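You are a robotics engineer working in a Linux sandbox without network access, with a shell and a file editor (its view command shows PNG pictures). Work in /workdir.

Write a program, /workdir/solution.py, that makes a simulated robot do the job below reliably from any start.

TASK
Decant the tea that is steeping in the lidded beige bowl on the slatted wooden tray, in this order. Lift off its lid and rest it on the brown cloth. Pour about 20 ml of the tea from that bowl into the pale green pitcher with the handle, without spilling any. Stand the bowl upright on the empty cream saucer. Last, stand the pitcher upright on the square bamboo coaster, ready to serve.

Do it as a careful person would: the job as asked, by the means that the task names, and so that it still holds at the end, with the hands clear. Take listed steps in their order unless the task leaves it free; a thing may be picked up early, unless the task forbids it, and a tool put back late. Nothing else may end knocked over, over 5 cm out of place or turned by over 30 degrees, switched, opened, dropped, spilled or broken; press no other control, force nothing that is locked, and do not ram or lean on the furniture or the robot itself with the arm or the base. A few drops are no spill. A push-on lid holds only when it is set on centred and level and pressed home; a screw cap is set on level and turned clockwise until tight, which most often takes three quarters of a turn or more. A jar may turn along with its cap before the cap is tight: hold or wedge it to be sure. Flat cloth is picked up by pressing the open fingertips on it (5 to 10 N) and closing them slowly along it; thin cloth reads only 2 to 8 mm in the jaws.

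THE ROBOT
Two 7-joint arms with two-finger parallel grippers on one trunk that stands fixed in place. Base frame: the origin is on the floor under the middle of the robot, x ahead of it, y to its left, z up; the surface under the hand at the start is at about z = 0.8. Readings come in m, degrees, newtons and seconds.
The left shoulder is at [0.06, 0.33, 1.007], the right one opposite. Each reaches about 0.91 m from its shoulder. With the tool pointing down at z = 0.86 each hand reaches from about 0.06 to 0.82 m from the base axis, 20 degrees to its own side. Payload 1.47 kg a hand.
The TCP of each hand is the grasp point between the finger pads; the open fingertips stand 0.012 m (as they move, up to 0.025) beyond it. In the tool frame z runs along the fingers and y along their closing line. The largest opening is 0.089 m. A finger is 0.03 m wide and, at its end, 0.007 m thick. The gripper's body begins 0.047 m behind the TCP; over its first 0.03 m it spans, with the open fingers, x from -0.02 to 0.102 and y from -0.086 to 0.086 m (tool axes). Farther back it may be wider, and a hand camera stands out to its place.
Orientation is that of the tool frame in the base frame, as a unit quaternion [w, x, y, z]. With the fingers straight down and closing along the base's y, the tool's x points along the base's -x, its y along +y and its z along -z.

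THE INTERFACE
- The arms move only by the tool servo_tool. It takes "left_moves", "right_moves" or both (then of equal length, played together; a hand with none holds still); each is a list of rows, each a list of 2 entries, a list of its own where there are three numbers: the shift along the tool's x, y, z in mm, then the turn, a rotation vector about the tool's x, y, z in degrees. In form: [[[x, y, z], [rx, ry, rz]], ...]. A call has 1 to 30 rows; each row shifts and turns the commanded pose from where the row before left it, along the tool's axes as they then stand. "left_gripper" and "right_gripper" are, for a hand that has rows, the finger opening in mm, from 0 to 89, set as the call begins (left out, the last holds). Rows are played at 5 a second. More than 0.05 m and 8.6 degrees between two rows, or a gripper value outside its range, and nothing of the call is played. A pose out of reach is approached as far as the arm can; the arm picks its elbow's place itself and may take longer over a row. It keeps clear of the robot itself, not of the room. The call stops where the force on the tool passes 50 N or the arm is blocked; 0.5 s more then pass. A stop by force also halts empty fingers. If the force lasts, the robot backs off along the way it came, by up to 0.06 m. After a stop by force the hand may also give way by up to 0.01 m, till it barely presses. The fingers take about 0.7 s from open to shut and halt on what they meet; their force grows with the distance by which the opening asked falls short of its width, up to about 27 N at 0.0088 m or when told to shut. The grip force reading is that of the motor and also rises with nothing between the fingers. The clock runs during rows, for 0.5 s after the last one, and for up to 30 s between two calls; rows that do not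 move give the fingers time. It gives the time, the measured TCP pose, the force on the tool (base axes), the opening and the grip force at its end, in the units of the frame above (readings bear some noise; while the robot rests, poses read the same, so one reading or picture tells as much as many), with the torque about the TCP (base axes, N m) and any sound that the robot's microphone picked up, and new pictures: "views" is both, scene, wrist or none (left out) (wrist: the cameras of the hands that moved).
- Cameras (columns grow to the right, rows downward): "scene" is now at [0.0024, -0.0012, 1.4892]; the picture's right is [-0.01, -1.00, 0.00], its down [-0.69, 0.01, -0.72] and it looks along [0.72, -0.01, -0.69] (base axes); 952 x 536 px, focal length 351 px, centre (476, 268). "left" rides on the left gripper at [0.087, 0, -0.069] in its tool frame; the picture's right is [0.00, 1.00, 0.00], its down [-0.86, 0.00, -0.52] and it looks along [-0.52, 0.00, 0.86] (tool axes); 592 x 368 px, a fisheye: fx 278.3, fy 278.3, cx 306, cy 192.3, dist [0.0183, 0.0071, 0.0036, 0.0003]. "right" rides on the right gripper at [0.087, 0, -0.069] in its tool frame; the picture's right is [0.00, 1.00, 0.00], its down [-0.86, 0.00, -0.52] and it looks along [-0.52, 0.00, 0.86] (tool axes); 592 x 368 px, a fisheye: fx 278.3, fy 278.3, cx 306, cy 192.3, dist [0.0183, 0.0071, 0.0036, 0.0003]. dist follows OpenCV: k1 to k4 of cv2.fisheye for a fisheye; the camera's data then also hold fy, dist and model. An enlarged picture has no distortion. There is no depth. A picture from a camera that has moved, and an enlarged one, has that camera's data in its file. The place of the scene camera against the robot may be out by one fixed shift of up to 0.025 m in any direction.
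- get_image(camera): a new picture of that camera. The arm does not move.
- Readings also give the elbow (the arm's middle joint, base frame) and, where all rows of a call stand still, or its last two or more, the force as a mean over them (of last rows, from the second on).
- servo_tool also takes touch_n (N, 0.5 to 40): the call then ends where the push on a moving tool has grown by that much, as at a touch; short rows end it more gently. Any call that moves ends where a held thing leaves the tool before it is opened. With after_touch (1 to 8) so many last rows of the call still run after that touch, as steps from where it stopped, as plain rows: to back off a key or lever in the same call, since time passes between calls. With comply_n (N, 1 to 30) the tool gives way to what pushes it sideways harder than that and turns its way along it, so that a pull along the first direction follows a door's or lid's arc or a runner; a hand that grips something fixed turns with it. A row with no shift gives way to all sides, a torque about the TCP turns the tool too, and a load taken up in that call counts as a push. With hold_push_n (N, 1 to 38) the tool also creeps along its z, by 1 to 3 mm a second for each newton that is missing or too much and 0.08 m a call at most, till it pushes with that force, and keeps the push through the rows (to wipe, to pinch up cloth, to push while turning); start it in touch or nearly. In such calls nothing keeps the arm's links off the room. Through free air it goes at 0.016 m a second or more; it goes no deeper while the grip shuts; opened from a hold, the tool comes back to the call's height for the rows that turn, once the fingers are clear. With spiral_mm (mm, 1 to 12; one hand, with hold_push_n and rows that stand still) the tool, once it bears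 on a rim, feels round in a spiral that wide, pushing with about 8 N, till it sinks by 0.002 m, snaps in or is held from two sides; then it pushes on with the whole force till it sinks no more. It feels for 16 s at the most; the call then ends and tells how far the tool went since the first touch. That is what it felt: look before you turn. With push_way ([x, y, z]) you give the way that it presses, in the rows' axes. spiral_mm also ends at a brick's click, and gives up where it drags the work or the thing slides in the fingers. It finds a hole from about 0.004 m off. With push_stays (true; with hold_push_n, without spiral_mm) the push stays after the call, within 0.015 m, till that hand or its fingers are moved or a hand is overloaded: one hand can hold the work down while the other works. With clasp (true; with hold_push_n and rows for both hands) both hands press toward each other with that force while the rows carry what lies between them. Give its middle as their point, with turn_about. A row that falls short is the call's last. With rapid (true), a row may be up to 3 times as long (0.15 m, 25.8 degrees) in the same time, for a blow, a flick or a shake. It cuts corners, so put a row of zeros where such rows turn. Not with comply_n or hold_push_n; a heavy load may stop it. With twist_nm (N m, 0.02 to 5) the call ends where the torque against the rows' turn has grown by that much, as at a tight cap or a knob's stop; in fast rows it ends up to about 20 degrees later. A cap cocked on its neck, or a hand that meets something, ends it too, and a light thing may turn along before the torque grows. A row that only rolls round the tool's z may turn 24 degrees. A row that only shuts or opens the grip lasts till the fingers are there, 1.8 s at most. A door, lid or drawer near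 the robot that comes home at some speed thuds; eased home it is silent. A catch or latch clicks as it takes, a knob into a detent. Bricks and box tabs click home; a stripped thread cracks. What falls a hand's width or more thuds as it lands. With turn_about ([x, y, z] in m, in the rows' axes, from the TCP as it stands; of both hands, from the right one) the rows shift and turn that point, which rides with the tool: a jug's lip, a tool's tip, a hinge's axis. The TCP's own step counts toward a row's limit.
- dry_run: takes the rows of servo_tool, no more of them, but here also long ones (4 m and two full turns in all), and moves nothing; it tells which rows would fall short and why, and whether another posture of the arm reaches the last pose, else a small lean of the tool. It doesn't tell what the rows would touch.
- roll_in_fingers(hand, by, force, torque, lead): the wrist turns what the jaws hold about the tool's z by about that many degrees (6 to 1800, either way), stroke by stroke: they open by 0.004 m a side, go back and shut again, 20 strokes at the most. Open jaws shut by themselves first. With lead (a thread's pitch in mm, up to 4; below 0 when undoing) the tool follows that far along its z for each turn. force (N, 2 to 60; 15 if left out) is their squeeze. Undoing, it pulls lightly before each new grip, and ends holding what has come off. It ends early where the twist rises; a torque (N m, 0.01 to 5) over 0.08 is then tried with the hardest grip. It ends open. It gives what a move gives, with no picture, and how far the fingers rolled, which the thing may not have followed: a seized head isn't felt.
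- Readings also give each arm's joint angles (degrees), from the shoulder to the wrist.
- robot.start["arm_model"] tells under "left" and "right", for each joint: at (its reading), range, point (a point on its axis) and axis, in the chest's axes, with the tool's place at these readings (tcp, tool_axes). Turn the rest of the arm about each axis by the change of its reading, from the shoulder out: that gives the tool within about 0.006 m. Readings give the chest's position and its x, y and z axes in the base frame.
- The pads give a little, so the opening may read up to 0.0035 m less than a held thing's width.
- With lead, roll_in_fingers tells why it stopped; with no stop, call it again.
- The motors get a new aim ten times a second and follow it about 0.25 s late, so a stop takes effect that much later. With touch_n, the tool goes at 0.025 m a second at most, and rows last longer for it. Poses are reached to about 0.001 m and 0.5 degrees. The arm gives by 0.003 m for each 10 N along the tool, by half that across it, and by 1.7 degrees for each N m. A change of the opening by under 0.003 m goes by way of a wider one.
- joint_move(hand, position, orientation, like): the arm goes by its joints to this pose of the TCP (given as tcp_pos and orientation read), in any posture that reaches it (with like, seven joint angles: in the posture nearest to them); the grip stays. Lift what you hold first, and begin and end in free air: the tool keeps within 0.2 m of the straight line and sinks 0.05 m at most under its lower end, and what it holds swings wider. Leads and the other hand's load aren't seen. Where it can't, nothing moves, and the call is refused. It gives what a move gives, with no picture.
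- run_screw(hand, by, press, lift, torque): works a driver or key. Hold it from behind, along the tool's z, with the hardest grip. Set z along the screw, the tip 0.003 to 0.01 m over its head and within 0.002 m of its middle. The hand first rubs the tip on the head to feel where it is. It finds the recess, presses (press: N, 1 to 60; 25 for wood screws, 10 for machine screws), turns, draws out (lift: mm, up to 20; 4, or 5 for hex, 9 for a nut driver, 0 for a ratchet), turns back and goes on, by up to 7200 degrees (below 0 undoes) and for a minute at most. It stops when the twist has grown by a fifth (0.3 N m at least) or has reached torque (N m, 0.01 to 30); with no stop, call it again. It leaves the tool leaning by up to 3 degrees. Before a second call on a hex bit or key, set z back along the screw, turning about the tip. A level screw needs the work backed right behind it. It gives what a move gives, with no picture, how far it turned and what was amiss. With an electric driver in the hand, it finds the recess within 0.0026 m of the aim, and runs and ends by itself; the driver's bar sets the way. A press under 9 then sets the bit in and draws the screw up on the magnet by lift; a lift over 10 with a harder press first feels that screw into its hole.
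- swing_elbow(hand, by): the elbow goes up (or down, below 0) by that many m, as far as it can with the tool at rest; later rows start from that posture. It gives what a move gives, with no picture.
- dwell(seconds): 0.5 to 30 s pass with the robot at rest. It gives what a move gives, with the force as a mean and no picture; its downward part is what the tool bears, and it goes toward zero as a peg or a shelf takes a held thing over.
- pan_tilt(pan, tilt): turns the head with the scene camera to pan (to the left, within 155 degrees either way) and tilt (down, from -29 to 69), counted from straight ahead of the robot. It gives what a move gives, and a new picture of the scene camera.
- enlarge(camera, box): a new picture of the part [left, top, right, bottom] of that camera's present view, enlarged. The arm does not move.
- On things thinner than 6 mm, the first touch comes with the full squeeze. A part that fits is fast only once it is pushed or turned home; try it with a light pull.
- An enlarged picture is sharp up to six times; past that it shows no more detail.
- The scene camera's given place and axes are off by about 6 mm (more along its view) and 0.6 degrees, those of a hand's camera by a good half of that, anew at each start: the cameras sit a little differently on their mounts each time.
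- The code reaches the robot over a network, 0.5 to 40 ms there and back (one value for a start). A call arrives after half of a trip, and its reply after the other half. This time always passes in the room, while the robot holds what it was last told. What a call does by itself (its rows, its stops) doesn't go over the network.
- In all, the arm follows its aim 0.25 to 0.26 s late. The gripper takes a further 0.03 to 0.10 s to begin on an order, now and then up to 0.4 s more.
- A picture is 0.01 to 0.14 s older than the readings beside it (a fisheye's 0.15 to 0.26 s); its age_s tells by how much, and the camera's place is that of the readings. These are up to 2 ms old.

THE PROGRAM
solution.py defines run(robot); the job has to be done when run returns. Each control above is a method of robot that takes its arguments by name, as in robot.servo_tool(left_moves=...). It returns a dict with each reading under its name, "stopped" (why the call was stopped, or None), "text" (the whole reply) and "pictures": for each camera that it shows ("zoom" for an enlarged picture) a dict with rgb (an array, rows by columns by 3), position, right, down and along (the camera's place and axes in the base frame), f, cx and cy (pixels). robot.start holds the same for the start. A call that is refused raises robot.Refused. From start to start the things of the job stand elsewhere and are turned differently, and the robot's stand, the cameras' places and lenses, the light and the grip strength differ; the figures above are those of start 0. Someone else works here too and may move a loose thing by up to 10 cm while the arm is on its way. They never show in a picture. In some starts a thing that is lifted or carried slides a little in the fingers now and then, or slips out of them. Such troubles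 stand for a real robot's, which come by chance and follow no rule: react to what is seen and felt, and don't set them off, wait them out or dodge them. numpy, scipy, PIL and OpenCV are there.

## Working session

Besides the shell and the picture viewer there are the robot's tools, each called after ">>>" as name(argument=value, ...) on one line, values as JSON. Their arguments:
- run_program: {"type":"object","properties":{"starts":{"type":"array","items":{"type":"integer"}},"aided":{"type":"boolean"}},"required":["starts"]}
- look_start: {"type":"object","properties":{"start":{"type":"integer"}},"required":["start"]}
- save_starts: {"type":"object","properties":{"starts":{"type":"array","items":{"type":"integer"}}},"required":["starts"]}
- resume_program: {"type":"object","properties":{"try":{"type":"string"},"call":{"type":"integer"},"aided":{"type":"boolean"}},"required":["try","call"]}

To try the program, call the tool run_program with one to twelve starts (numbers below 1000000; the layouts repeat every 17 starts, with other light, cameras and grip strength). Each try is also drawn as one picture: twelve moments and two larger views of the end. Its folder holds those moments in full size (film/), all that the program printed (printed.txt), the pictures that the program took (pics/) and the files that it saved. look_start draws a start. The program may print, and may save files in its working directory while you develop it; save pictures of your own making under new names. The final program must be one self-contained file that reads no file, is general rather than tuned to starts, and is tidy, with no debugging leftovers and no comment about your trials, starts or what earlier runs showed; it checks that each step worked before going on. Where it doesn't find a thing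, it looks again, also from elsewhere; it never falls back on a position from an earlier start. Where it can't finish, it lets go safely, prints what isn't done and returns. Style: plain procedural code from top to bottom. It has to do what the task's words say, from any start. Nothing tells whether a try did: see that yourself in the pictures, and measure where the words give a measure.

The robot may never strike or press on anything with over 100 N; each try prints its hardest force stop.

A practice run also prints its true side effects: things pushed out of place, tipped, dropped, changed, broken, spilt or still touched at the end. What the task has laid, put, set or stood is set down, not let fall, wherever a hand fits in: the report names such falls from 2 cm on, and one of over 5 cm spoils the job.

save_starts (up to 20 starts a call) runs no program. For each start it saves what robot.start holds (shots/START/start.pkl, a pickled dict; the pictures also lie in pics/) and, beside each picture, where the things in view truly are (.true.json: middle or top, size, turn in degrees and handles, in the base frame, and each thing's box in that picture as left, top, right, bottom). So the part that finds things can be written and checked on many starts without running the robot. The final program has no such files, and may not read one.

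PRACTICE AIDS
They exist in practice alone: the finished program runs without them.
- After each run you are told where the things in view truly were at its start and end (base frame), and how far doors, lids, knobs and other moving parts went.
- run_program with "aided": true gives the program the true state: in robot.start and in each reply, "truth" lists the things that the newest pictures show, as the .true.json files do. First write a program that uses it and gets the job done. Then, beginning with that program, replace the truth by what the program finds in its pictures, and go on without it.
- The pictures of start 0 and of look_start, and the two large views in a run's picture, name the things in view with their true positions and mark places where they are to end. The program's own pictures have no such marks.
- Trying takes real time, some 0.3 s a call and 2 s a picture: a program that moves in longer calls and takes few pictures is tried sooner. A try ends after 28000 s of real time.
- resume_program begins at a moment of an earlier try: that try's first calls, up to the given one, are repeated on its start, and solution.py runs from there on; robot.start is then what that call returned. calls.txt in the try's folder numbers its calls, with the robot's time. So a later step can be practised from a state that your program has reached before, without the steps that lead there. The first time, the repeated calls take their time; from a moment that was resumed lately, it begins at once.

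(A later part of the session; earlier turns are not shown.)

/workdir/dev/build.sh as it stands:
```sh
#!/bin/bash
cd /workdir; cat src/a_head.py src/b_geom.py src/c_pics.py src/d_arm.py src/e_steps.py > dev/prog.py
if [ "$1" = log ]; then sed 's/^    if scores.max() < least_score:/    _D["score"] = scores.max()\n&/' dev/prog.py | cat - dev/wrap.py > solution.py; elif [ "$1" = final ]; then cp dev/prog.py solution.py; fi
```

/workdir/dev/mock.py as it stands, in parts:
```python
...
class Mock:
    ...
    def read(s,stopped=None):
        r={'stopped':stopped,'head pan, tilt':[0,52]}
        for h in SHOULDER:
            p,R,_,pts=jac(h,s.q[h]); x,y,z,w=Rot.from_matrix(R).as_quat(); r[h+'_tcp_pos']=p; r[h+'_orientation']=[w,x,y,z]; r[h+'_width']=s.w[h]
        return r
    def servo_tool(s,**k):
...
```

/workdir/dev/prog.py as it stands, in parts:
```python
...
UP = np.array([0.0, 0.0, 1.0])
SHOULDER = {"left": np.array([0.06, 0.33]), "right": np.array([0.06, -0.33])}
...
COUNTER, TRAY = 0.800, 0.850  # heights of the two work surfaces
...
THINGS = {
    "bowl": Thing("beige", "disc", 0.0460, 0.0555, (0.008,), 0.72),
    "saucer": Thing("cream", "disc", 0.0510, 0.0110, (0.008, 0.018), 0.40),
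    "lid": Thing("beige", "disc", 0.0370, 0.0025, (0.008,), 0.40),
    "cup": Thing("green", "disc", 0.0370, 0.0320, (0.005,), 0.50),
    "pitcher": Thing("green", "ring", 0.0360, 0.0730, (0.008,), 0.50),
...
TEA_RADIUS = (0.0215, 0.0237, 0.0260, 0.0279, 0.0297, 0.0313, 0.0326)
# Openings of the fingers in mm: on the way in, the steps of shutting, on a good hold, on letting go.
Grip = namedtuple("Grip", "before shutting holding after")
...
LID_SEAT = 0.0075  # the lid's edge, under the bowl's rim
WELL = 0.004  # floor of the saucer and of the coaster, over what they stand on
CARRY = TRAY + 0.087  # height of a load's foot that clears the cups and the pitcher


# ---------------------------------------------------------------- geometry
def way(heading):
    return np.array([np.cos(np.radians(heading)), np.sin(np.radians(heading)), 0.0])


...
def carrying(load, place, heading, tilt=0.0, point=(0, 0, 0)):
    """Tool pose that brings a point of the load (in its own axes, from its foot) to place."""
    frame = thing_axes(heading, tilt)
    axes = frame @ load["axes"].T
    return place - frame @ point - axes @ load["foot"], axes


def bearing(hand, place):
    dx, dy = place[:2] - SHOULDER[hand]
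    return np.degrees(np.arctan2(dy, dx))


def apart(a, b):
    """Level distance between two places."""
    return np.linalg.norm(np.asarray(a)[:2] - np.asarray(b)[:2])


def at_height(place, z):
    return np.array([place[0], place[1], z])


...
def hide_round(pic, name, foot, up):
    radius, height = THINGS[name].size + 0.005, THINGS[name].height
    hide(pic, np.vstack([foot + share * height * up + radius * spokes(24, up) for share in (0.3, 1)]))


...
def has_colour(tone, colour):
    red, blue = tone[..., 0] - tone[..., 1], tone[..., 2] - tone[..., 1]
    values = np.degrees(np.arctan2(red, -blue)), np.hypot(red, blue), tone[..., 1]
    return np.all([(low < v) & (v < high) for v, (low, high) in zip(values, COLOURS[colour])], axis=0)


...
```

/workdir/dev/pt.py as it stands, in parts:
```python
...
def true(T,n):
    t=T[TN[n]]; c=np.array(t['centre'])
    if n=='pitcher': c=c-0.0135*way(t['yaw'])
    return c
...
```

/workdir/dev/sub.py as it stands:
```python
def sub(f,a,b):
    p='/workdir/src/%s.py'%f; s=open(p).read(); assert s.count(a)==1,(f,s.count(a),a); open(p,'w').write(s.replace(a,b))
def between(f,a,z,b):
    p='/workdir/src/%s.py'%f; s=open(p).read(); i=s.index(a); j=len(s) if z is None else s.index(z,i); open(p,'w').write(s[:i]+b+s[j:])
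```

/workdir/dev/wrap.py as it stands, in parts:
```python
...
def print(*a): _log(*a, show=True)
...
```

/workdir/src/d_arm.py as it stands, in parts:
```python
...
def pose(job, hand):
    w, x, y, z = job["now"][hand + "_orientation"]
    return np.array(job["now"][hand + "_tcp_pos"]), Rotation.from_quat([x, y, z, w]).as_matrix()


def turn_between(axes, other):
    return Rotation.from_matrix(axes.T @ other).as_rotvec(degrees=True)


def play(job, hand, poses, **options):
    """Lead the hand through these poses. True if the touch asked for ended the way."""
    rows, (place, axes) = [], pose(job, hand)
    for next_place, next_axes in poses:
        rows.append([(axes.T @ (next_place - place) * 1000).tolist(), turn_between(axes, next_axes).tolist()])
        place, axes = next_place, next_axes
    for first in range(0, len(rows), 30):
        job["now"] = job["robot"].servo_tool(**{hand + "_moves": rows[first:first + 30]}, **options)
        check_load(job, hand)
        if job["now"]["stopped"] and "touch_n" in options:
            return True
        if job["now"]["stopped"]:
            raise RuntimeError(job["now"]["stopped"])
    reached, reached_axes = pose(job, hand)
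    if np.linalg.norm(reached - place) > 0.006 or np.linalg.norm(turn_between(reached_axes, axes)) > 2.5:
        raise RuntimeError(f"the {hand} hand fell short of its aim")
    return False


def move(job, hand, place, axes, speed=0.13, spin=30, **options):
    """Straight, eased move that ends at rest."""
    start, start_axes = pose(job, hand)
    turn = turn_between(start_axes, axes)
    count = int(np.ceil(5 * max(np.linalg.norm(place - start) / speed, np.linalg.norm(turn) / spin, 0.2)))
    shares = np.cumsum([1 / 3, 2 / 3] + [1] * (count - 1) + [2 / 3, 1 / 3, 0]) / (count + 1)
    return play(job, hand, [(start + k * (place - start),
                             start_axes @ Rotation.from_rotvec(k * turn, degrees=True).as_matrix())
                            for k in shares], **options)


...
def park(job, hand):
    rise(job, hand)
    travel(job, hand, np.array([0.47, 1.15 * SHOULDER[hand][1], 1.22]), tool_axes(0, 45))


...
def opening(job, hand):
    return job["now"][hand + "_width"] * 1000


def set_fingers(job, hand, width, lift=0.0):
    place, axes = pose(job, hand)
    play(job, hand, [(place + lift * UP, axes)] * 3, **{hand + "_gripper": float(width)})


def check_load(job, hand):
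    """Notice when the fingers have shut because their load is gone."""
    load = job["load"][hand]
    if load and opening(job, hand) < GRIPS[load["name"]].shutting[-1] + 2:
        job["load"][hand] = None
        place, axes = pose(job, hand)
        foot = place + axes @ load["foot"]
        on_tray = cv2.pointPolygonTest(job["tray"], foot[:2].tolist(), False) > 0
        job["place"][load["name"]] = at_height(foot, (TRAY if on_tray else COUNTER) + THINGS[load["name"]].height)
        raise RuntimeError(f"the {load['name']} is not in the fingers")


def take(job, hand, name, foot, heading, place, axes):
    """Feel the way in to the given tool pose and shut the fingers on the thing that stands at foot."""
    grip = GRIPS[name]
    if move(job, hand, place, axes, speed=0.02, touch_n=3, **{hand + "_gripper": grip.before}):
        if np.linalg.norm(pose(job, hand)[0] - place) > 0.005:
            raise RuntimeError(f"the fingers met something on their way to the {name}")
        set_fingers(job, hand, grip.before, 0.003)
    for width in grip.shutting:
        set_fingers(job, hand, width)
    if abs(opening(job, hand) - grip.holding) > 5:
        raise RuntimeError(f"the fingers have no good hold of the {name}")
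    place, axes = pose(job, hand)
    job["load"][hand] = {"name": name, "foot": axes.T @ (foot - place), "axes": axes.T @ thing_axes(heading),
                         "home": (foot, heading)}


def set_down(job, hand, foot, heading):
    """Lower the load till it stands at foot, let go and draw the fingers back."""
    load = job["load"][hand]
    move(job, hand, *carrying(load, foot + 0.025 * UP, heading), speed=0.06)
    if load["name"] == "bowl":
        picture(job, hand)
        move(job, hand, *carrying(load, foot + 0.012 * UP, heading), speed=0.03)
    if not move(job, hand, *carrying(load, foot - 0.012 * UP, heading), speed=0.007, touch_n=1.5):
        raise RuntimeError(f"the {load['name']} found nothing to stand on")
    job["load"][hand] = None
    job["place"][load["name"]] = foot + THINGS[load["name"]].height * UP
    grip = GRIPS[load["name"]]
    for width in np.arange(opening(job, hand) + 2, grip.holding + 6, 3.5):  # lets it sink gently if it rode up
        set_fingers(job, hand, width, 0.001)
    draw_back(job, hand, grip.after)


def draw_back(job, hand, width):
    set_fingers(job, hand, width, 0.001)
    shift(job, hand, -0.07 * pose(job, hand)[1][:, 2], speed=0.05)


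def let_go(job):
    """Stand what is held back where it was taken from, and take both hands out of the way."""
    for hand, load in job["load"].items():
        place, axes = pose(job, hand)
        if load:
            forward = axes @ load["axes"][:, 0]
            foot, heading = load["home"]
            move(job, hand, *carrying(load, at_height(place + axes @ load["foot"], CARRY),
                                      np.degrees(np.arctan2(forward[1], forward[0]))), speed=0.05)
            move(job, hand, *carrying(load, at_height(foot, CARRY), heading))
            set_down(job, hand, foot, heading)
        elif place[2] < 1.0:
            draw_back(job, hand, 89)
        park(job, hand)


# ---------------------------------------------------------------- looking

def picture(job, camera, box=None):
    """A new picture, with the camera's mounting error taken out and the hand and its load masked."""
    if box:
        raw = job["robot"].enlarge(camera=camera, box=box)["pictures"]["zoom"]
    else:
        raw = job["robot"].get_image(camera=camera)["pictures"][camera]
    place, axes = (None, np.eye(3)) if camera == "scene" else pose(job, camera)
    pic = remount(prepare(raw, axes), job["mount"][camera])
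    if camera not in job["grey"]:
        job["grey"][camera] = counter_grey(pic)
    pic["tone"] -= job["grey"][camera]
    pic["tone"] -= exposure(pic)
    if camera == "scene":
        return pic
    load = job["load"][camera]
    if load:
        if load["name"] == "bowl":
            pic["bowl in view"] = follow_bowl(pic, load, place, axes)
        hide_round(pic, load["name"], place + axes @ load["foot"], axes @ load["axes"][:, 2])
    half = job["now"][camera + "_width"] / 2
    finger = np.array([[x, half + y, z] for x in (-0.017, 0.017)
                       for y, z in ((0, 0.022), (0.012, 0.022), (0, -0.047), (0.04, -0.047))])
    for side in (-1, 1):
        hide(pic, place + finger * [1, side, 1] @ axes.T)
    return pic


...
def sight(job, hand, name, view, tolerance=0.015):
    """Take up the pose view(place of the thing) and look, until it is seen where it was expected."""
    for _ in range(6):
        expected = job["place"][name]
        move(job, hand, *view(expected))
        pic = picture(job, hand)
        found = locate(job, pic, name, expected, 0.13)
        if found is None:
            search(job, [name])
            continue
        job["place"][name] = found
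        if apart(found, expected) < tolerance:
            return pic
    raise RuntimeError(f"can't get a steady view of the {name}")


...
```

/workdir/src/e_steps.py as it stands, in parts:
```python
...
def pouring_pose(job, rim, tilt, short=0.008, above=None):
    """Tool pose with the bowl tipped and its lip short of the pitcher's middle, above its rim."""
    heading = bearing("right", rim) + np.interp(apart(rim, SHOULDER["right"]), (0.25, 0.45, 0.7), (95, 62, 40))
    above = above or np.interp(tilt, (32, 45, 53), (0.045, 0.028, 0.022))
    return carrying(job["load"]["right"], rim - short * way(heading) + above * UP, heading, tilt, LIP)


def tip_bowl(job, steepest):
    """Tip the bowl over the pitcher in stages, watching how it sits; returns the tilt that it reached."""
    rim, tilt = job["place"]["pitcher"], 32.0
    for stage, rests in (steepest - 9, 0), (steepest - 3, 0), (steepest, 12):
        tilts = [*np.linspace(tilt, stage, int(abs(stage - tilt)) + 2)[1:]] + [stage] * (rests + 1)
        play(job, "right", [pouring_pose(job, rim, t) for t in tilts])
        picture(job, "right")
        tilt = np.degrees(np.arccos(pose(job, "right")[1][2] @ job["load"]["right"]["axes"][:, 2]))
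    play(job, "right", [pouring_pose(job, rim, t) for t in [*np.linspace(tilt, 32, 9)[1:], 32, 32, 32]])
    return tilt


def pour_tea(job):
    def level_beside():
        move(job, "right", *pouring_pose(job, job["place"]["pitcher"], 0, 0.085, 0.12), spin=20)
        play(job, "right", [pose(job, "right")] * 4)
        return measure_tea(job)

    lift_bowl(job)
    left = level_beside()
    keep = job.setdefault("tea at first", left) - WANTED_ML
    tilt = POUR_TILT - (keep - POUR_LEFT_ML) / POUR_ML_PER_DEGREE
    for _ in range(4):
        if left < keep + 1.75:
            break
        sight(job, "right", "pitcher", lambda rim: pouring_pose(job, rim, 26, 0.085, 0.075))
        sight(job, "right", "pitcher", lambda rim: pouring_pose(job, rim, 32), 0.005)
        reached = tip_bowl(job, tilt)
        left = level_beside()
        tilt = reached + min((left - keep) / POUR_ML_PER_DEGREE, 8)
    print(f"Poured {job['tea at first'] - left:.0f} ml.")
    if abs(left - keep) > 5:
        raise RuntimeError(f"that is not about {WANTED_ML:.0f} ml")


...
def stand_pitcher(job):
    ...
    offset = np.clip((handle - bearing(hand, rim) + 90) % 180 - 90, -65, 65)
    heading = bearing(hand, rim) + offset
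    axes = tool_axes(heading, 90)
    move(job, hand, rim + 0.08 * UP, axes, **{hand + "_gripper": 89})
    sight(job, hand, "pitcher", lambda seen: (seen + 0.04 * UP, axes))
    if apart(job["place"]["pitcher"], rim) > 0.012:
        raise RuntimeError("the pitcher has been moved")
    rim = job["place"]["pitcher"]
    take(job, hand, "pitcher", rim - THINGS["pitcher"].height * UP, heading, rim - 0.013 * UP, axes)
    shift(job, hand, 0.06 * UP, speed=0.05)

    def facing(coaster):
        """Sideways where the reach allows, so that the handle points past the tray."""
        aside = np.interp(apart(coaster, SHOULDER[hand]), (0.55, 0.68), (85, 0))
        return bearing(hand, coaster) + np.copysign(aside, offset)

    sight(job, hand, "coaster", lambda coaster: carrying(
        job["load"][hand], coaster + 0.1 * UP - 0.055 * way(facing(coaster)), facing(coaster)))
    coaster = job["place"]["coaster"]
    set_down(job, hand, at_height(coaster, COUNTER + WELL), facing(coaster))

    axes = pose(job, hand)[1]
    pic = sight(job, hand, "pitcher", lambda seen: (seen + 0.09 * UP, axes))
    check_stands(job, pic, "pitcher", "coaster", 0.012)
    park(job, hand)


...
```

>>> resume_program(try="026_start54", call=75, aided=true)

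```text
start 54: the program ran to its end; ended at 621 s after 184 calls; force stops 0; side effects: spilled 3 ml or g; spilled 3 ml, and the words allow no drop; something was spilt; picture: runs/031_start54/film.png
truly, at the start (base frame, m): gaiwan lid middle [0.674, -0.177, 0.909], turned -90.0 degrees; tea cloth middle [0.563, 0.282, 0.803]; gaiwan bowl middle [0.674, -0.177, 0.878], turned -90.0 degrees; tea pitcher middle [0.404, 0.03, 0.837], turned -91.0 degrees; gaiwan saucer middle [0.756, -0.153, 0.857], turned -90.0 degrees; bamboo coaster middle [0.469, -0.311, 0.804], turned -2.0 degrees; third tassel lock tip middle [0.536, -0.176, 0.842], turned to 0.1 degrees (shut -80.0, open 80.0); second tassel lock tip middle [0.537, -0.169, 0.843], turned to 0.1 degrees (shut -80.0, open 80.0); fourth tassel lock tip middle [0.538, -0.184, 0.842], turned to 0.0 degrees (shut -80.0, open 80.0); first tassel lock tip middle [0.535, -0.161, 0.841], turned to 1.1 degrees (shut -80.0, open 80.0); fifth tassel lock tip middle [0.538, -0.191, 0.84], turned to 0.0 degrees (shut -80.0, open 80.0); third tassel lock middle [0.568, -0.182, 0.858], turned to -0.1 degrees (shut -80.0, open 80.0); fourth tassel lock middle [0.568, -0.187, 0.858], turned to -0.1 degrees (shut -80.0, open 80.0); fifth tassel lock middle [0.568, -0.191, 0.857], turned to -0.1 degrees (shut -80.0, open 80.0); second tassel lock middle [0.569, -0.178, 0.858], turned to -0.1 degrees (shut -80.0, open 80.0); first tassel lock middle [0.569, -0.173, 0.857], turned to -0.1 degrees (shut -80.0, open 80.0)
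truly, at the end (base frame, m): gaiwan lid middle [0.56, 0.283, 0.816], turned -51.0 degrees; tea cloth middle [0.563, 0.282, 0.803]; gaiwan bowl middle [0.36, -0.101, 0.828], turned -61.0 degrees; tea pitcher middle [0.404, 0.03, 0.837], turned -91.0 degrees; gaiwan saucer middle [0.756, -0.153, 0.857], turned -90.0 degrees; bamboo coaster middle [0.469, -0.311, 0.804], turned -2.0 degrees; first tassel lock tip middle [0.535, -0.161, 0.841], turned to 1.3 degrees (shut -80.0, open 80.0); second tassel lock tip middle [0.537, -0.169, 0.843], turned to 0.2 degrees (shut -80.0, open 80.0); third tassel lock tip middle [0.536, -0.176, 0.842], turned to 0.2 degrees (shut -80.0, open 80.0); fourth tassel lock tip middle [0.538, -0.184, 0.842], turned to -0.0 degrees (shut -80.0, open 80.0); fifth tassel lock tip middle [0.538, -0.191, 0.841], turned to -0.0 degrees (shut -80.0, open 80.0); first tassel lock middle [0.569, -0.173, 0.857], turned to -0.2 degrees (shut -80.0, open 80.0); second tassel lock middle [0.569, -0.178, 0.858], turned to -0.3 degrees (shut -80.0, open 80.0); third tassel lock middle [0.568, -0.182, 0.858], turned to -0.3 degrees (shut -80.0, open 80.0); tassel middle [0.595, -0.189, 0.858], turned to 0.1 degrees (shut -70.0, open 70.0); first charm coin middle [0.613, -0.195, 0.852], turned to -0.0 degrees (shut -25.0, open 25.0)
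truly, parts that move: third tassel lock tip turns from -80 (shut) to 80 (open) degrees: 0.1 at the start, 0.1 to 0.2 on the way, 0.2 at the end; second tassel lock tip turns from -80 (shut) to 80 (open) degrees: 0.1 at the start, 0.1 to 0.2 on the way, 0.2 at the end; fourth tassel lock tip turns from -80 (shut) to 80 (open) degrees: 0 at the start, 0 to 0 on the way, -0 at the end; first tassel lock tip turns from -80 (shut) to 80 (open) degrees: 1.1 at the start, 1.1 to 1.3 on the way, 1.3 at the end; fifth tassel lock tip turns from -80 (shut) to 80 (open) degrees: 0 at the start, 0 to 0 on the way, -0 at the end; third tassel lock turns from -80 (shut) to 80 (open) degrees: -0.1 at the start, -0.3 to -0.1 on the way, -0.3 at the end; fourth tassel lock turns from -80 (shut) to 80 (open) degrees: -0.1 at the start, -0.3 to -0.1 on the way, -0.3 at the end; fifth tassel lock turns from -80 (shut) to 80 (open) degrees: -0.1 at the start, -0.2 to -0.1 on the way, -0.2 at the end
4 (4 12 t-0 w74.2 f14) k0(3 11 t4 w75.4 f16) k4(5 13 t2 w74.2 f12)
63 (3 13 t1 w74.6 f10) k0(2 13 t5 w76.6 f13)
121 (4 13 t-0 w74.6 f10) k1(8 14 t2 w72.2 f5) re(7 14 t2 w72.2 f13) k4(9 15 t2 w70.8 f9) re(10 15 t2 w70.8 f13)
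182 (4 13 t-0 w74.1 f14) k3(9 14 t1 w70.7 f5) re(10 14 t1 w70.7 f14)
244 (5 13 t-0 w73.8 f13)
304 (5 12 t1 w73.6 f14) k9(12 14 t2 w69.6 f4) re(11 15 t2 w69.6 f13)
365 (4 13 t-0 w74.7 f10)
422 (4 12 t-0 w74.7 f9)
end
```

```bash
cd /workdir; python3 - <<'E'
exec(open('/workdir/dev/sub.py').read())
between('a_head','# Openings of the fingers in mm','WANTED_ML','''# Openings of the fingers in mm: on the way in, asked on shutting, on a good hold, least with the thing
# between them, on letting go. squeeze is how far they are asked to shut past the thing that they carry.
Grip = namedtuple("Grip", "before shutting holding least after squeeze")
GRIPS = {
    "lid": Grip(42, 10, 20.5, 14, 45, 10),
    "bowl": Grip(89, 71, 74.0, 58, 85, 7),  # shutting all the way would squeeze it out like a pip
    "pitcher": Grip(89, 68, 78.5, 70, 89, 10),
}

''')
between('d_arm','def play(','def move(','''def servo(job, hand, rows, **options):
    """Play the rows, keeping up the squeeze on a load and making sure that it is still there.

    Returns why the rows were stopped, or None.
    """
    load = job["load"][hand]
    if load:
        options[hand + "_gripper"] = opening(job, hand) - GRIPS[load["name"]].squeeze
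    job["now"] = job["robot"].servo_tool(**{hand + "_moves": rows}, **options)
    stopped = job["now"]["stopped"]
    if load:
        check_load(job, hand)
        if opening(job, hand) < options[hand + "_gripper"] + 2.5:
            servo(job, hand, [[[0, 0, 0], [0, 0, 0]]])
    return stopped


def play(job, hand, poses, **options):
    """Lead the hand through these poses. True if the touch asked for ended the way."""
    rows, (place, axes) = [], pose(job, hand)
    for next_place, next_axes in poses:
        rows.append([(axes.T @ (next_place - place) * 1000).tolist(), turn_between(axes, next_axes).tolist()])
        place, axes = next_place, next_axes
    for first in range(0, len(rows), 30):
        stopped = servo(job, hand, rows[first:first + 30], **options)
        if stopped and "left the tool" in stopped:  # but it has been caught again: go on from here
            nearest = np.argmin([miss(job, hand, *aim) for aim in poses])
            return play(job, hand, poses[nearest:], **options)
        if stopped and "touch_n" in options:
            return True
        if stopped:
            raise RuntimeError(stopped)
    if miss(job, hand, place, axes) > 1:
        raise RuntimeError(f"the {hand} hand fell short of its aim")
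    return False


''')
sub('d_arm','''def servo(job''','''def miss(job, hand, place, axes):
    """How far the hand is from a pose, in units of what counts as having reached it."""
    reached, reached_axes = pose(job, hand)
    return max(np.linalg.norm(reached - place) / 0.006, np.linalg.norm(turn_between(reached_axes, axes)) / 2.5)


def servo(job''')
between('d_arm','def check_load(','def take(','''def check_load(job, hand):
    """Tell from the opening of the fingers whether their load has slid down or is gone."""
    load = job["load"][hand]
    if opening(job, hand) < GRIPS[load["name"]].least:
        job["load"][hand] = None
        place, axes = pose(job, hand)
        foot = place + axes @ load["foot"]
        on_tray = cv2.pointPolygonTest(job["tray"], foot[:2].tolist(), False) > 0
        job["place"][load["name"]] = at_height(foot, (TRAY if on_tray else COUNTER) + THINGS[load["name"]].height)
        raise RuntimeError(f"the {load['name']} is not in the fingers")
    if load["name"] == "pitcher" and opening(job, hand) < PITCHER_NECK_MM:
        load["foot"][2] = PITCHER_NECK_HOLD


''')
sub('a_head','WELL = 0.004','''PITCHER_HOLD = 0.035  # height of the TCP over the pitcher's foot, with the pads on its belly
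PITCHER_NECK_HOLD, PITCHER_NECK_MM = 0.065, 76.5  # the same once it has slid down, and the opening that tells so
BOWL_LOW_MM = 70.0  # opening at which the bowl has ridden up too far to be tipped
WELL = 0.004''')
sub('d_arm','''    for width in grip.shutting:
        set_fingers(job, hand, width)
''','''    set_fingers(job, hand, grip.shutting)
''')
sub('d_arm','np.arange(opening(job, hand) + 2, grip.holding + 6, 3.5)','np.arange(opening(job, hand) + 3.5, grip.holding + 6, 3.5)')
between('d_arm','def let_go(','# ---------------------------------------------------------------- looking','''def let_go(job):
    """Stand what is held back where it was taken from, and take both hands out of the way."""
    for hand, load in job["load"].items():
        place, axes = pose(job, hand)
        if load:
            forward = axes @ load["axes"][:, 0]
            foot, heading = load["home"]
            height = OVER_COASTER if load["name"] == "pitcher" else CARRY
            move(job, hand, *carrying(load, at_height(place + axes @ load["foot"], height),
                                      np.degrees(np.arctan2(forward[1], forward[0]))), speed=0.05)
            move(job, hand, *carrying(load, at_height(foot, height), heading))
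            set_down(job, hand, foot, heading)
        elif place[2] < 1.0:
            draw_back(job, hand, 89)
        park(job, hand)


''')
sub('a_head','''clears the cups and the pitcher
''','''clears the cups and the pitcher
OVER_COUNTER, OVER_COASTER = COUNTER + 0.015, COUNTER + 0.045  # the same for the pitcher, which is carried low
''')
sub('d_arm','''        hide_round(pic, load["name"], place + axes @ load["foot"], axes @ load["axes"][:, 2])
''','''        if load["name"] == "pitcher":  # its handle and spout
            pic["hidden"] |= cv2.dilate(has_colour(pic["tone"], "green").astype(np.uint8), np.ones((7, 7)))
        hide_round(pic, load["name"], place + axes @ load["foot"], axes @ load["axes"][:, 2])
''')
between('e_steps','''    take(job, hand, "pitcher"''','''    coaster = job["place"]["coaster"]
    set_down''','''    foot = rim - THINGS["pitcher"].height * UP
    take(job, hand, "pitcher", foot, heading, foot + PITCHER_HOLD * UP, axes)
    load = job["load"][hand]

    def facing(coaster):
        """Sideways where the reach allows, so that the handle points past the tray."""
        aside = np.interp(apart(coaster, SHOULDER[hand]), (0.55, 0.68), (85, 0))
        return bearing(hand, coaster) + np.copysign(aside, offset)

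    coaster = job["place"]["coaster"]
    if apart(foot, coaster) > 0.13:
        move(job, hand, *carrying(load, at_height(foot, OVER_COUNTER), heading), speed=0.05)
        foot, heading = coaster + (foot - coaster) * 0.11 / apart(foot, coaster), facing(coaster)
        move(job, hand, *carrying(load, at_height(foot, OVER_COUNTER), heading), speed=0.1)
    move(job, hand, *carrying(load, at_height(foot, OVER_COASTER), heading), speed=0.05)
    sight(job, hand, "coaster", lambda coaster: carrying(
        load, at_height(coaster - 0.055 * way(facing(coaster)), OVER_COASTER), facing(coaster)))
''')
between('e_steps','def tip_bowl(','def pour_tea(','''def tip_bowl(job, steepest):
    """Tip the bowl over the pitcher in stages, watching how it sits; returns the tilt that it reached."""
    rim, tilt = job["place"]["pitcher"], 32.0
    for stage, rests in (steepest - 9, 0), (steepest - 3, 0), (steepest, 12):
        if opening(job, "right") < BOWL_LOW_MM - 2:
            break
        tilts = [*np.linspace(tilt, stage, int(abs(stage - tilt)) + 2)[1:]] + [stage] * (rests + 1)
        play(job, "right", [pouring_pose(job, rim, t) for t in tilts])
        picture(job, "right")
        tilt = np.degrees(np.arccos(pose(job, "right")[1][2] @ job["load"]["right"]["axes"][:, 2]))
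    play(job, "right", [pouring_pose(job, rim, t) for t in [*np.linspace(tilt, 32, 9)[1:], 32, 32, 32]])
    return tilt


''')
sub('e_steps','''            break
        sight(job, "right", "pitcher", lambda rim: pouring_pose(job, rim, 26, 0.085, 0.075))
''','''            break
        if opening(job, "right") < BOWL_LOW_MM:
            raise RuntimeError("the bowl has ridden up in the fingers and needs a new grip")
        sight(job, "right", "pitcher", lambda rim: pouring_pose(job, rim, 26, 0.085, 0.075))
''')
sub('e_steps','''        for _ in range(4):
            if attempt''','''        for _ in range(6):
            if attempt''')
E
dev/build.sh log; python3 - <<'E'
import json,glob,numpy as np
for s in range(17):
    t=json.load(open(glob.glob('/workdir/shots/%d/pics/*scene*.true.json'%s)[0])); t=t if isinstance(t,list) else t.get('things',t)
    d={x['name']:x for x in t}
    print(s,[ (n[:7],d[n]['centre'][:2],d[n].get('yaw'),d[n]['size'][:2] if 'tray' in n else '') for n in ('tea pitcher','bamboo coaster','tea tray') if n in d])
E
grep -h "Poured\|  tea \|tip_bowl.*follow" runs/026_start{54,60,64}/log.txt; sed -n '/===== pour_tea/,/Poured/p' runs/026_start64/log.txt | grep "follow\|tea " | grep -v "pour_tea r"
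```

```text
0 [('tea pit', [0.37, -0.004], 112.0, ''), ('bamboo ', [0.407, -0.232], 33.0, '')]
1 [('tea pit', [0.406, 0.113], 78.0, ''), ('bamboo ', [0.235, -0.218], 5.0, '')]
2 [('tea pit', [0.258, 0.004], 138.0, ''), ('bamboo ', [0.442, -0.126], 131.0, '')]
3 [('tea pit', [0.404, 0.03], -91.0, ''), ('bamboo ', [0.469, -0.311], -2.0, '')]
4 [('tea pit', [0.291, 0.133], -107.0, ''), ('bamboo ', [0.426, -0.178], 30.0, '')]
5 [('tea pit', [0.458, -0.267], 177.0, ''), ('bamboo ', [0.273, -0.329], -156.0, '')]
6 [('tea pit', [0.267, -0.052], -176.0, ''), ('bamboo ', [0.272, -0.198], -57.0, '')]
7 [('tea pit', [0.298, 0.06], -86.0, ''), ('bamboo ', [0.341, -0.099], -152.0, '')]
8 [('tea pit', [0.34, -0.031], 138.0, ''), ('bamboo ', [0.438, -0.292], 92.0, '')]
9 [('tea pit', [0.423, -0.274], 88.0, ''), ('bamboo ', [0.421, -0.574], -131.0, '')]
10 [('tea pit', [0.392, 0.028], -98.0, ''), ('bamboo ', [0.472, -0.278], 43.0, '')]
11 [('tea pit', [0.444, -0.098], 175.0, ''), ('bamboo ', [0.326, -0.238], 73.0, '')]
12 [('tea pit', [0.315, 0.162], -42.0, ''), ('bamboo ', [0.441, -0.324], 161.0, '')]
13 [('tea pit', [0.332, -0.075], 67.0, ''), ('bamboo ', [0.295, -0.279], 92.0, '')]
14 [('tea pit', [0.379, -0.041], -88.0, ''), ('bamboo ', [0.337, -0.251], -55.0, '')]
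15 [('tea pit', [0.375, 0.056], 8.0, ''), ('bamboo ', [0.272, -0.112], -155.0, '')]
16 [('tea pit', [0.356, 0.202], -109.0, ''), ('bamboo ', [0.298, -0.08], 23.0, '')]
86.5    tea 34.75
108.6    tea 17.25
130.7    tea 13.0
130.7 Poured 22 ml.
89.8    tea 34.5
111.7    tea 20.5
134.1    tea 14.25
134.1 Poured 20 ml.
108.8    tea 34.75
131.0    tea 14.0
131.0 Poured 21 ml.
103.3    follow True [-21.1, -1.8, 26.6] tilt 1.2 side 1.1 err [-1.0, 0.3, -0.3]
108.8    follow True [-21.0, -1.8, 26.8] tilt 0.8 side 0.5 err [-0.5, -0.3, -0.4]
108.8    tea 34.75
111.6    follow True [-20.9, -2.0, 26.8] tilt 26.4 side 1.1 err [-1.1, -0.5, -0.6]
114.0    follow True [-20.7, -1.8, 27.4] tilt 31.6 side 1.3 err [-1.0, -0.2, -1.0]
117.4    follow True [-20.6, -1.9, 27.2] tilt 43.3 side 1.0 err [-0.8, -1.2, -0.2]
119.7    follow True [-20.4, -2.2, 27.3] tilt 49.5 side 1.1 err [-1.1, -0.7, -0.7]
123.6    follow True [-20.5, -2.0, 27.2] tilt 52.9 side 1.0 err [-1.0, -0.6, -0.3]
131.0    follow True [-20.6, -2.1, 27.3] tilt 0.3 side 1.3 err [-1.2, -0.6, -0.3]
131.0    tea 14.0
```

```bash
cd /workdir && cat src/a_head.py src/d_arm.py
```

```text
"""Decant tea: lid onto the cloth, 20 ml into the pitcher, bowl onto the saucer, pitcher onto the coaster.

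Lengths are in metres, angles in degrees, volumes in ml; places are in the base frame.
"""
from collections import namedtuple

import cv2
import numpy as np
from scipy.optimize import least_squares
from scipy.spatial.transform import Rotation

UP = np.array([0.0, 0.0, 1.0])
SHOULDER = {"left": np.array([0.06, 0.33]), "right": np.array([0.06, -0.33])}
INWARD = {"left": -1, "right": 1}  # sign of a turn toward the robot's middle
CAMERA_PLACE = np.array([0.087, 0.0, -0.069])  # hand camera, in the tool frame
CAMERA_VIEW = np.array([-0.52, 0.0, 0.854])
COUNTER, TRAY = 0.800, 0.850  # heights of the two work surfaces

# Ranges of hue, saturation and lightness, all taken against the grey of the counter.
COLOURS = {
    "grey": ((-181, 181), (-1.0, 0.16), (-0.8, 0.7)),
    "beige": ((8, 30), (0.27, 1.0), (-1.0, 0.6)),
    "wall": ((0, 45), (0.27, 2.0), (-2.5, 0.6)),
    "cream": ((3, 32), (0.11, 0.42), (0.2, 1.3)),
    "brown": ((10, 36), (0.16, 0.30), (-0.5, 0.35)),
    "green": ((-60, -4), (0.10, 0.7), (-1.0, 1.1)),
    "bamboo": ((18, 42), (0.28, 1.2), (-0.7, 0.7)),
    "red": ((42, 80), (0.55, 3.0), (-2.0, 0.5)),
}
# size is a radius or half a side; height is that of the outline over what the thing stands on;
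# insets are the distances inside a round outline at which the colour has to show.
Thing = namedtuple("Thing", "colour outline size height insets least_score")
THINGS = {
    "bowl": Thing("beige", "disc", 0.0460, 0.0555, (0.008,), 0.72),
    "saucer": Thing("cream", "disc", 0.0510, 0.0110, (0.008, 0.018), 0.40),
    "lid": Thing("beige", "disc", 0.0370, 0.0025, (0.008,), 0.40),
    "cup": Thing("green", "disc", 0.0370, 0.0320, (0.005,), 0.50),
    "pitcher": Thing("green", "ring", 0.0360, 0.0730, (0.008,), 0.50),
    "coaster": Thing("bamboo", "square", 0.0425, 0.0070, (), 0.56),
    "cloth": Thing("brown", "square", 0.0820, 0.0040, (), 0.56),
}
# The inside of the bowl: volume of tea, and the depth under the rim and radius of its surface.
TEA_ML = (4, 8, 15, 24, 35, 48, 61)
TEA_DEPTH = (0.0437, 0.0414, 0.0381, 0.0342, 0.0302, 0.0258, 0.0217)
TEA_RADIUS = (0.0215, 0.0237, 0.0260, 0.0279, 0.0297, 0.0313, 0.0326)
# Openings of the fingers in mm: on the way in, asked on shutting, on a good hold, least with the thing
# between them, on letting go. squeeze is how far they are asked to shut past the thing that they carry.
Grip = namedtuple("Grip", "before shutting holding least after squeeze")
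GRIPS = {
    "lid": Grip(42, 10, 20.5, 14, 45, 10),
    "bowl": Grip(89, 71, 74.0, 58, 85, 7),  # shutting all the way would squeeze it out like a pip
    "pitcher": Grip(89, 68, 78.5, 70, 89, 10),
}

WANTED_ML = 20.0
POUR_TILT, POUR_LEFT_ML, POUR_ML_PER_DEGREE = 52.3, 15.0, 1.55  # what stays in the tipped bowl
LIP = np.array([0.046, 0.0, 0.0555])  # pouring lip, from the bowl's foot
LID_SEAT = 0.0075  # the lid's edge, under the bowl's rim
PITCHER_HOLD = 0.035  # height of the TCP over the pitcher's foot, with the pads on its belly
PITCHER_NECK_HOLD, PITCHER_NECK_MM = 0.065, 76.5  # the same once it has slid down, and the opening that tells so
BOWL_LOW_MM = 70.0  # opening at which the bowl has ridden up too far to be tipped
WELL = 0.004  # floor of the saucer and of the coaster, over what they stand on
CARRY = TRAY + 0.087  # height of a load's foot that clears the cups and the pitcher
OVER_COUNTER, OVER_COASTER = COUNTER + 0.015, COUNTER + 0.045  # the same for the pitcher, which is carried low


# ---------------------------------------------------------------- moving

def pose(job, hand):
    w, x, y, z = job["now"][hand + "_orientation"]
    return np.array(job["now"][hand + "_tcp_pos"]), Rotation.from_quat([x, y, z, w]).as_matrix()


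def turn_between(axes, other):
    return Rotation.from_matrix(axes.T @ other).as_rotvec(degrees=True)


def miss(job, hand, place, axes):
    """How far the hand is from a pose, in units of what counts as having reached it."""
    reached, reached_axes = pose(job, hand)
    return max(np.linalg.norm(reached - place) / 0.006, np.linalg.norm(turn_between(reached_axes, axes)) / 2.5)


def servo(job, hand, rows, **options):
    """Play the rows, keeping up the squeeze on a load and making sure that it is still there.

    Returns why the rows were stopped, or None.
    """
    load = job["load"][hand]
    if load:
        options[hand + "_gripper"] = opening(job, hand) - GRIPS[load["name"]].squeeze
    job["now"] = job["robot"].servo_tool(**{hand + "_moves": rows}, **options)
    stopped = job["now"]["stopped"]
    if load:
        check_load(job, hand)
        if opening(job, hand) < options[hand + "_gripper"] + 2.5:
            servo(job, hand, [[[0, 0, 0], [0, 0, 0]]])
    return stopped


def play(job, hand, poses, **options):
    """Lead the hand through these poses. True if the touch asked for ended the way."""
    rows, (place, axes) = [], pose(job, hand)
    for next_place, next_axes in poses:
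        rows.append([(axes.T @ (next_place - place) * 1000).tolist(), turn_between(axes, next_axes).tolist()])
        place, axes = next_place, next_axes
    for first in range(0, len(rows), 30):
        stopped = servo(job, hand, rows[first:first + 30], **options)
        if stopped and "left the tool" in stopped:  # but it has been caught again: go on from here
            nearest = np.argmin([miss(job, hand, *aim) for aim in poses])
            return play(job, hand, poses[nearest:], **options)
        if stopped and "touch_n" in options:
            return True
        if stopped:
            raise RuntimeError(stopped)
    if miss(job, hand, place, axes) > 1:
        raise RuntimeError(f"the {hand} hand fell short of its aim")
    return False


def move(job, hand, place, axes, speed=0.13, spin=30, **options):
    """Straight, eased move that ends at rest."""
    start, start_axes = pose(job, hand)
    turn = turn_between(start_axes, axes)
    count = int(np.ceil(5 * max(np.linalg.norm(place - start) / speed, np.linalg.norm(turn) / spin, 0.2)))
    shares = np.cumsum([1 / 3, 2 / 3] + [1] * (count - 1) + [2 / 3, 1 / 3, 0]) / (count + 1)
    return play(job, hand, [(start + k * (place - start),
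                             start_axes @ Rotation.from_rotvec(k * turn, degrees=True).as_matrix())
                            for k in shares], **options)


def shift(job, hand, by, **options):
    place, axes = pose(job, hand)
    return move(job, hand, place + by, axes, **options)


def travel(job, hand, place, axes):
    """Take the empty hand by its joints to a pose in free air, with the elbow up."""
    x, y, z, w = Rotation.from_matrix(axes).as_quat().tolist()
    job["now"] = job["robot"].joint_move(hand=hand, position=place.tolist(), orientation=[w, x, y, z],
                                         like=[INWARD[hand] * float(bearing(hand, place)), 0, 0, 110, 0, 40, 0])
    if job["now"]["stopped"]:
        raise RuntimeError(job["now"]["stopped"])


def rise(job, hand):
    """Lift the empty hand clear of everything on the counter."""
    short = 1.03 - pose(job, hand)[0][2]
    if short > 0.01:
        shift(job, hand, short * UP)


def park(job, hand):
    rise(job, hand)
    travel(job, hand, np.array([0.47, 1.15 * SHOULDER[hand][1], 1.22]), tool_axes(0, 45))


def handier(left_place, right_reach, right_place, left_reach):
    """The right hand, unless the left place is beyond it and the right place is within the left's reach."""
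    beyond = apart(left_place, SHOULDER["right"]) > right_reach
    return "left" if beyond and apart(right_place, SHOULDER["left"]) < left_reach else "right"


# ---------------------------------------------------------------- holding

def opening(job, hand):
    return job["now"][hand + "_width"] * 1000


def set_fingers(job, hand, width, lift=0.0):
    place, axes = pose(job, hand)
    play(job, hand, [(place + lift * UP, axes)] * 3, **{hand + "_gripper": float(width)})


def check_load(job, hand):
    """Tell from the opening of the fingers whether their load has slid down or is gone."""
    load = job["load"][hand]
    if opening(job, hand) < GRIPS[load["name"]].least:
        job["load"][hand] = None
        place, axes = pose(job, hand)
        foot = place + axes @ load["foot"]
        on_tray = cv2.pointPolygonTest(job["tray"], foot[:2].tolist(), False) > 0
        job["place"][load["name"]] = at_height(foot, (TRAY if on_tray else COUNTER) + THINGS[load["name"]].height)
        raise RuntimeError(f"the {load['name']} is not in the fingers")
    if load["name"] == "pitcher" and opening(job, hand) < PITCHER_NECK_MM:
        load["foot"][2] = PITCHER_NECK_HOLD


def take(job, hand, name, foot, heading, place, axes):
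    """Feel the way in to the given tool pose and shut the fingers on the thing that stands at foot."""
    grip = GRIPS[name]
    if move(job, hand, place, axes, speed=0.02, touch_n=3, **{hand + "_gripper": grip.before}):
        if np.linalg.norm(pose(job, hand)[0] - place) > 0.005:
            raise RuntimeError(f"the fingers met something on their way to the {name}")
        set_fingers(job, hand, grip.before, 0.003)
    set_fingers(job, hand, grip.shutting)
    if abs(opening(job, hand) - grip.holding) > 5:
        raise RuntimeError(f"the fingers have no good hold of the {name}")
    place, axes = pose(job, hand)
    job["load"][hand] = {"name": name, "foot": axes.T @ (foot - place), "axes": axes.T @ thing_axes(heading),
                         "home": (foot, heading)}


def set_down(job, hand, foot, heading):
    """Lower the load till it stands at foot, let go and draw the fingers back."""
    load = job["load"][hand]
    move(job, hand, *carrying(load, foot + 0.025 * UP, heading), speed=0.06)
    if load["name"] == "bowl":
        picture(job, hand)
        move(job, hand, *carrying(load, foot + 0.012 * UP, heading), speed=0.03)
    if not move(job, hand, *carrying(load, foot - 0.012 * UP, heading), speed=0.007, touch_n=1.5):
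        raise RuntimeError(f"the {load['name']} found nothing to stand on")
    job["load"][hand] = None
    job["place"][load["name"]] = foot + THINGS[load["name"]].height * UP
    grip = GRIPS[load["name"]]
    for width in np.arange(opening(job, hand) + 3.5, grip.holding + 6, 3.5):  # lets it sink gently if it rode up
        set_fingers(job, hand, width, 0.001)
    draw_back(job, hand, grip.after)


def draw_back(job, hand, width):
    set_fingers(job, hand, width, 0.001)
    shift(job, hand, -0.07 * pose(job, hand)[1][:, 2], speed=0.05)


def let_go(job):
    """Stand what is held back where it was taken from, and take both hands out of the way."""
    for hand, load in job["load"].items():
        place, axes = pose(job, hand)
        if load:
            forward = axes @ load["axes"][:, 0]
            foot, heading = load["home"]
            height = OVER_COASTER if load["name"] == "pitcher" else CARRY
            move(job, hand, *carrying(load, at_height(place + axes @ load["foot"], height),
                                      np.degrees(np.arctan2(forward[1], forward[0]))), speed=0.05)
            move(job, hand, *carrying(load, at_height(foot, height), heading))
            set_down(job, hand, foot, heading)
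        elif place[2] < 1.0:
            draw_back(job, hand, 89)
        park(job, hand)


# ---------------------------------------------------------------- looking

def picture(job, camera, box=None):
    """A new picture, with the camera's mounting error taken out and the hand and its load masked."""
    if box:
        raw = job["robot"].enlarge(camera=camera, box=box)["pictures"]["zoom"]
    else:
        raw = job["robot"].get_image(camera=camera)["pictures"][camera]
    place, axes = (None, np.eye(3)) if camera == "scene" else pose(job, camera)
    pic = remount(prepare(raw, axes), job["mount"][camera])
    if camera not in job["grey"]:
        job["grey"][camera] = counter_grey(pic)
    pic["tone"] -= job["grey"][camera]
    pic["tone"] -= exposure(pic)
    if camera == "scene":
        return pic
    load = job["load"][camera]
    if load:
        if load["name"] == "bowl":
            pic["bowl in view"] = follow_bowl(pic, load, place, axes)
        if load["name"] == "pitcher":  # its handle and spout
            pic["hidden"] |= cv2.dilate(has_colour(pic["tone"], "green").astype(np.uint8), np.ones((7, 7)))
        hide_round(pic, load["name"], place + axes @ load["foot"], axes @ load["axes"][:, 2])
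    half = job["now"][camera + "_width"] / 2
    finger = np.array([[x, half + y, z] for x in (-0.017, 0.017)
                       for y, z in ((0, 0.022), (0.012, 0.022), (0, -0.047), (0.04, -0.047))])
    for side in (-1, 1):
        hide(pic, place + finger * [1, side, 1] @ axes.T)
    return pic


def follow_bowl(pic, load, place, axes):
    """Update how the bowl sits in the fingers from its rim; False if the rim can't be made out."""
    up = axes @ load["axes"][:, 2]
    rim = place + axes @ load["foot"] + LIP[2] * up
    for guess in (0, 0, 0), (0.008, 0, 0), (0, 0, 0.008), (-0.008, 0, 0), (0, 0, -0.008):
        middle, axis, share = fit_free_rim(pic, "bowl", rim + axes @ guess, up)
        if share > 0.6:
            up = axes.T @ axis
            forward = np.cross(up, [0, 1, 0]) / np.hypot(up[0], up[2])
            load["axes"] = np.column_stack([forward, np.cross(up, forward), up])
            load["foot"] = axes.T @ (middle - place) - LIP[2] * up
            return True
    return False


def locate(job, pic, name, near, reach):
    """Find a thing in a picture; the lid is not to be mistaken for the other things of its colour."""
    shun = [job["place"][other] for other in ("bowl", "coaster") if name == "lid"]
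    return find(pic, name, near, reach, job["tray"], shun)


def search(job, names):
    """Find things with the head's camera, turning it this way and that until all are seen."""
    missing = list(names)
    for pan, tilt in (0, 52), (-25, 50), (25, 50), (0, 38):
        if not np.allclose(job["now"]["head pan, tilt"], (pan, tilt), atol=1):
            job["now"] = job["robot"].pan_tilt(pan=pan, tilt=tilt)
        pic = picture(job, "scene")
        if job["tray"] is None:
            job["tray"] = tray_outline(pic)
        for name in missing.copy() if job["tray"] is not None else ():
            first_height = (TRAY if name in ("bowl", "saucer") else COUNTER) + THINGS[name].height
            height = job["place"][name][2] if name in job["place"] else first_height
            found = locate(job, pic, name, np.array([0.5, 0.0, height]), 0.7)
            if found is not None:
                job["place"][name] = found
                missing.remove(name)
        if not missing:
            return
    raise RuntimeError("can't see the " + " or the ".join(missing))


def sight(job, hand, name, view, tolerance=0.015):
    """Take up the pose view(place of the thing) and look, until it is seen where it was expected."""
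    for _ in range(6):
        expected = job["place"][name]
        move(job, hand, *view(expected))
        pic = picture(job, hand)
        found = locate(job, pic, name, expected, 0.13)
        if found is None:
            search(job, [name])
            continue
        job["place"][name] = found
        if apart(found, expected) < tolerance:
            return pic
    raise RuntimeError(f"can't get a steady view of the {name}")


def go_over(job, hand, name):
    """Bring the empty hand over a thing and look straight down on it."""
    def view(place):
        return view_pose(place, bearing(hand, place), 58, 0.25)
    rise(job, hand)
    travel(job, hand, *view(job["place"][name]))
    return sight(job, hand, name, view)


def calibrate(job, hand):
    """Work out how the hand's camera sits on its mount from four views of the bowl's rim."""
    pic = go_over(job, hand, "bowl")
    views = [(pic, fit_level_rim(pic, "bowl", job["place"]["bowl"], np.eye(3)))]
    for turn, pitch in (50, 30), (10, 65), (-35, 45):
        pic = sight(job, hand, "bowl",
                    lambda rim: view_pose(rim, bearing(hand, rim) + INWARD[hand] * turn, pitch, 0.21))
        views.append((pic, fit_level_rim(pic, "bowl", job["place"]["bowl"], np.eye(3))))

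    def direction_and_range(pic, point):
        return np.append(project(pic, point) / 0.5, np.linalg.norm(point - pic["position"]) / 0.001)

    def residuals(x):
        """Misses of the views, and the mounting error itself, each in units of its usual size."""
        misses = [direction_and_range(remount(pic, x[:6]), job["place"]["bowl"] + [*x[6:], 0])
                  - direction_and_range(pic, seen) for pic, seen in views]
        return np.concatenate(misses + [x[:3] / 0.004, x[3:6] / 0.007])

    fit = least_squares(residuals, np.zeros(8), x_scale=0.001)
    if abs(fit.fun).max() > 6:
        raise RuntimeError("the views of the bowl disagree")
    job["mount"][hand], job["place"]["bowl"] = fit.x[:6], job["place"]["bowl"] + [*fit.x[6:], 0]


def check_stands(job, pic, name, base, tolerance):
    """Make sure that the thing just seen is on its base, and that the base doesn't show somewhere else."""
    hide_round(pic, name, job["place"][name] - THINGS[name].height * UP, UP)
    found = locate(job, pic, base, job["place"][base], 0.13)
    if found is not None:
        job["place"][base] = found
    if apart(job["place"][name], job["place"][base]) > tolerance:
        raise RuntimeError(f"the {name} is not in the middle of the {base}")
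```

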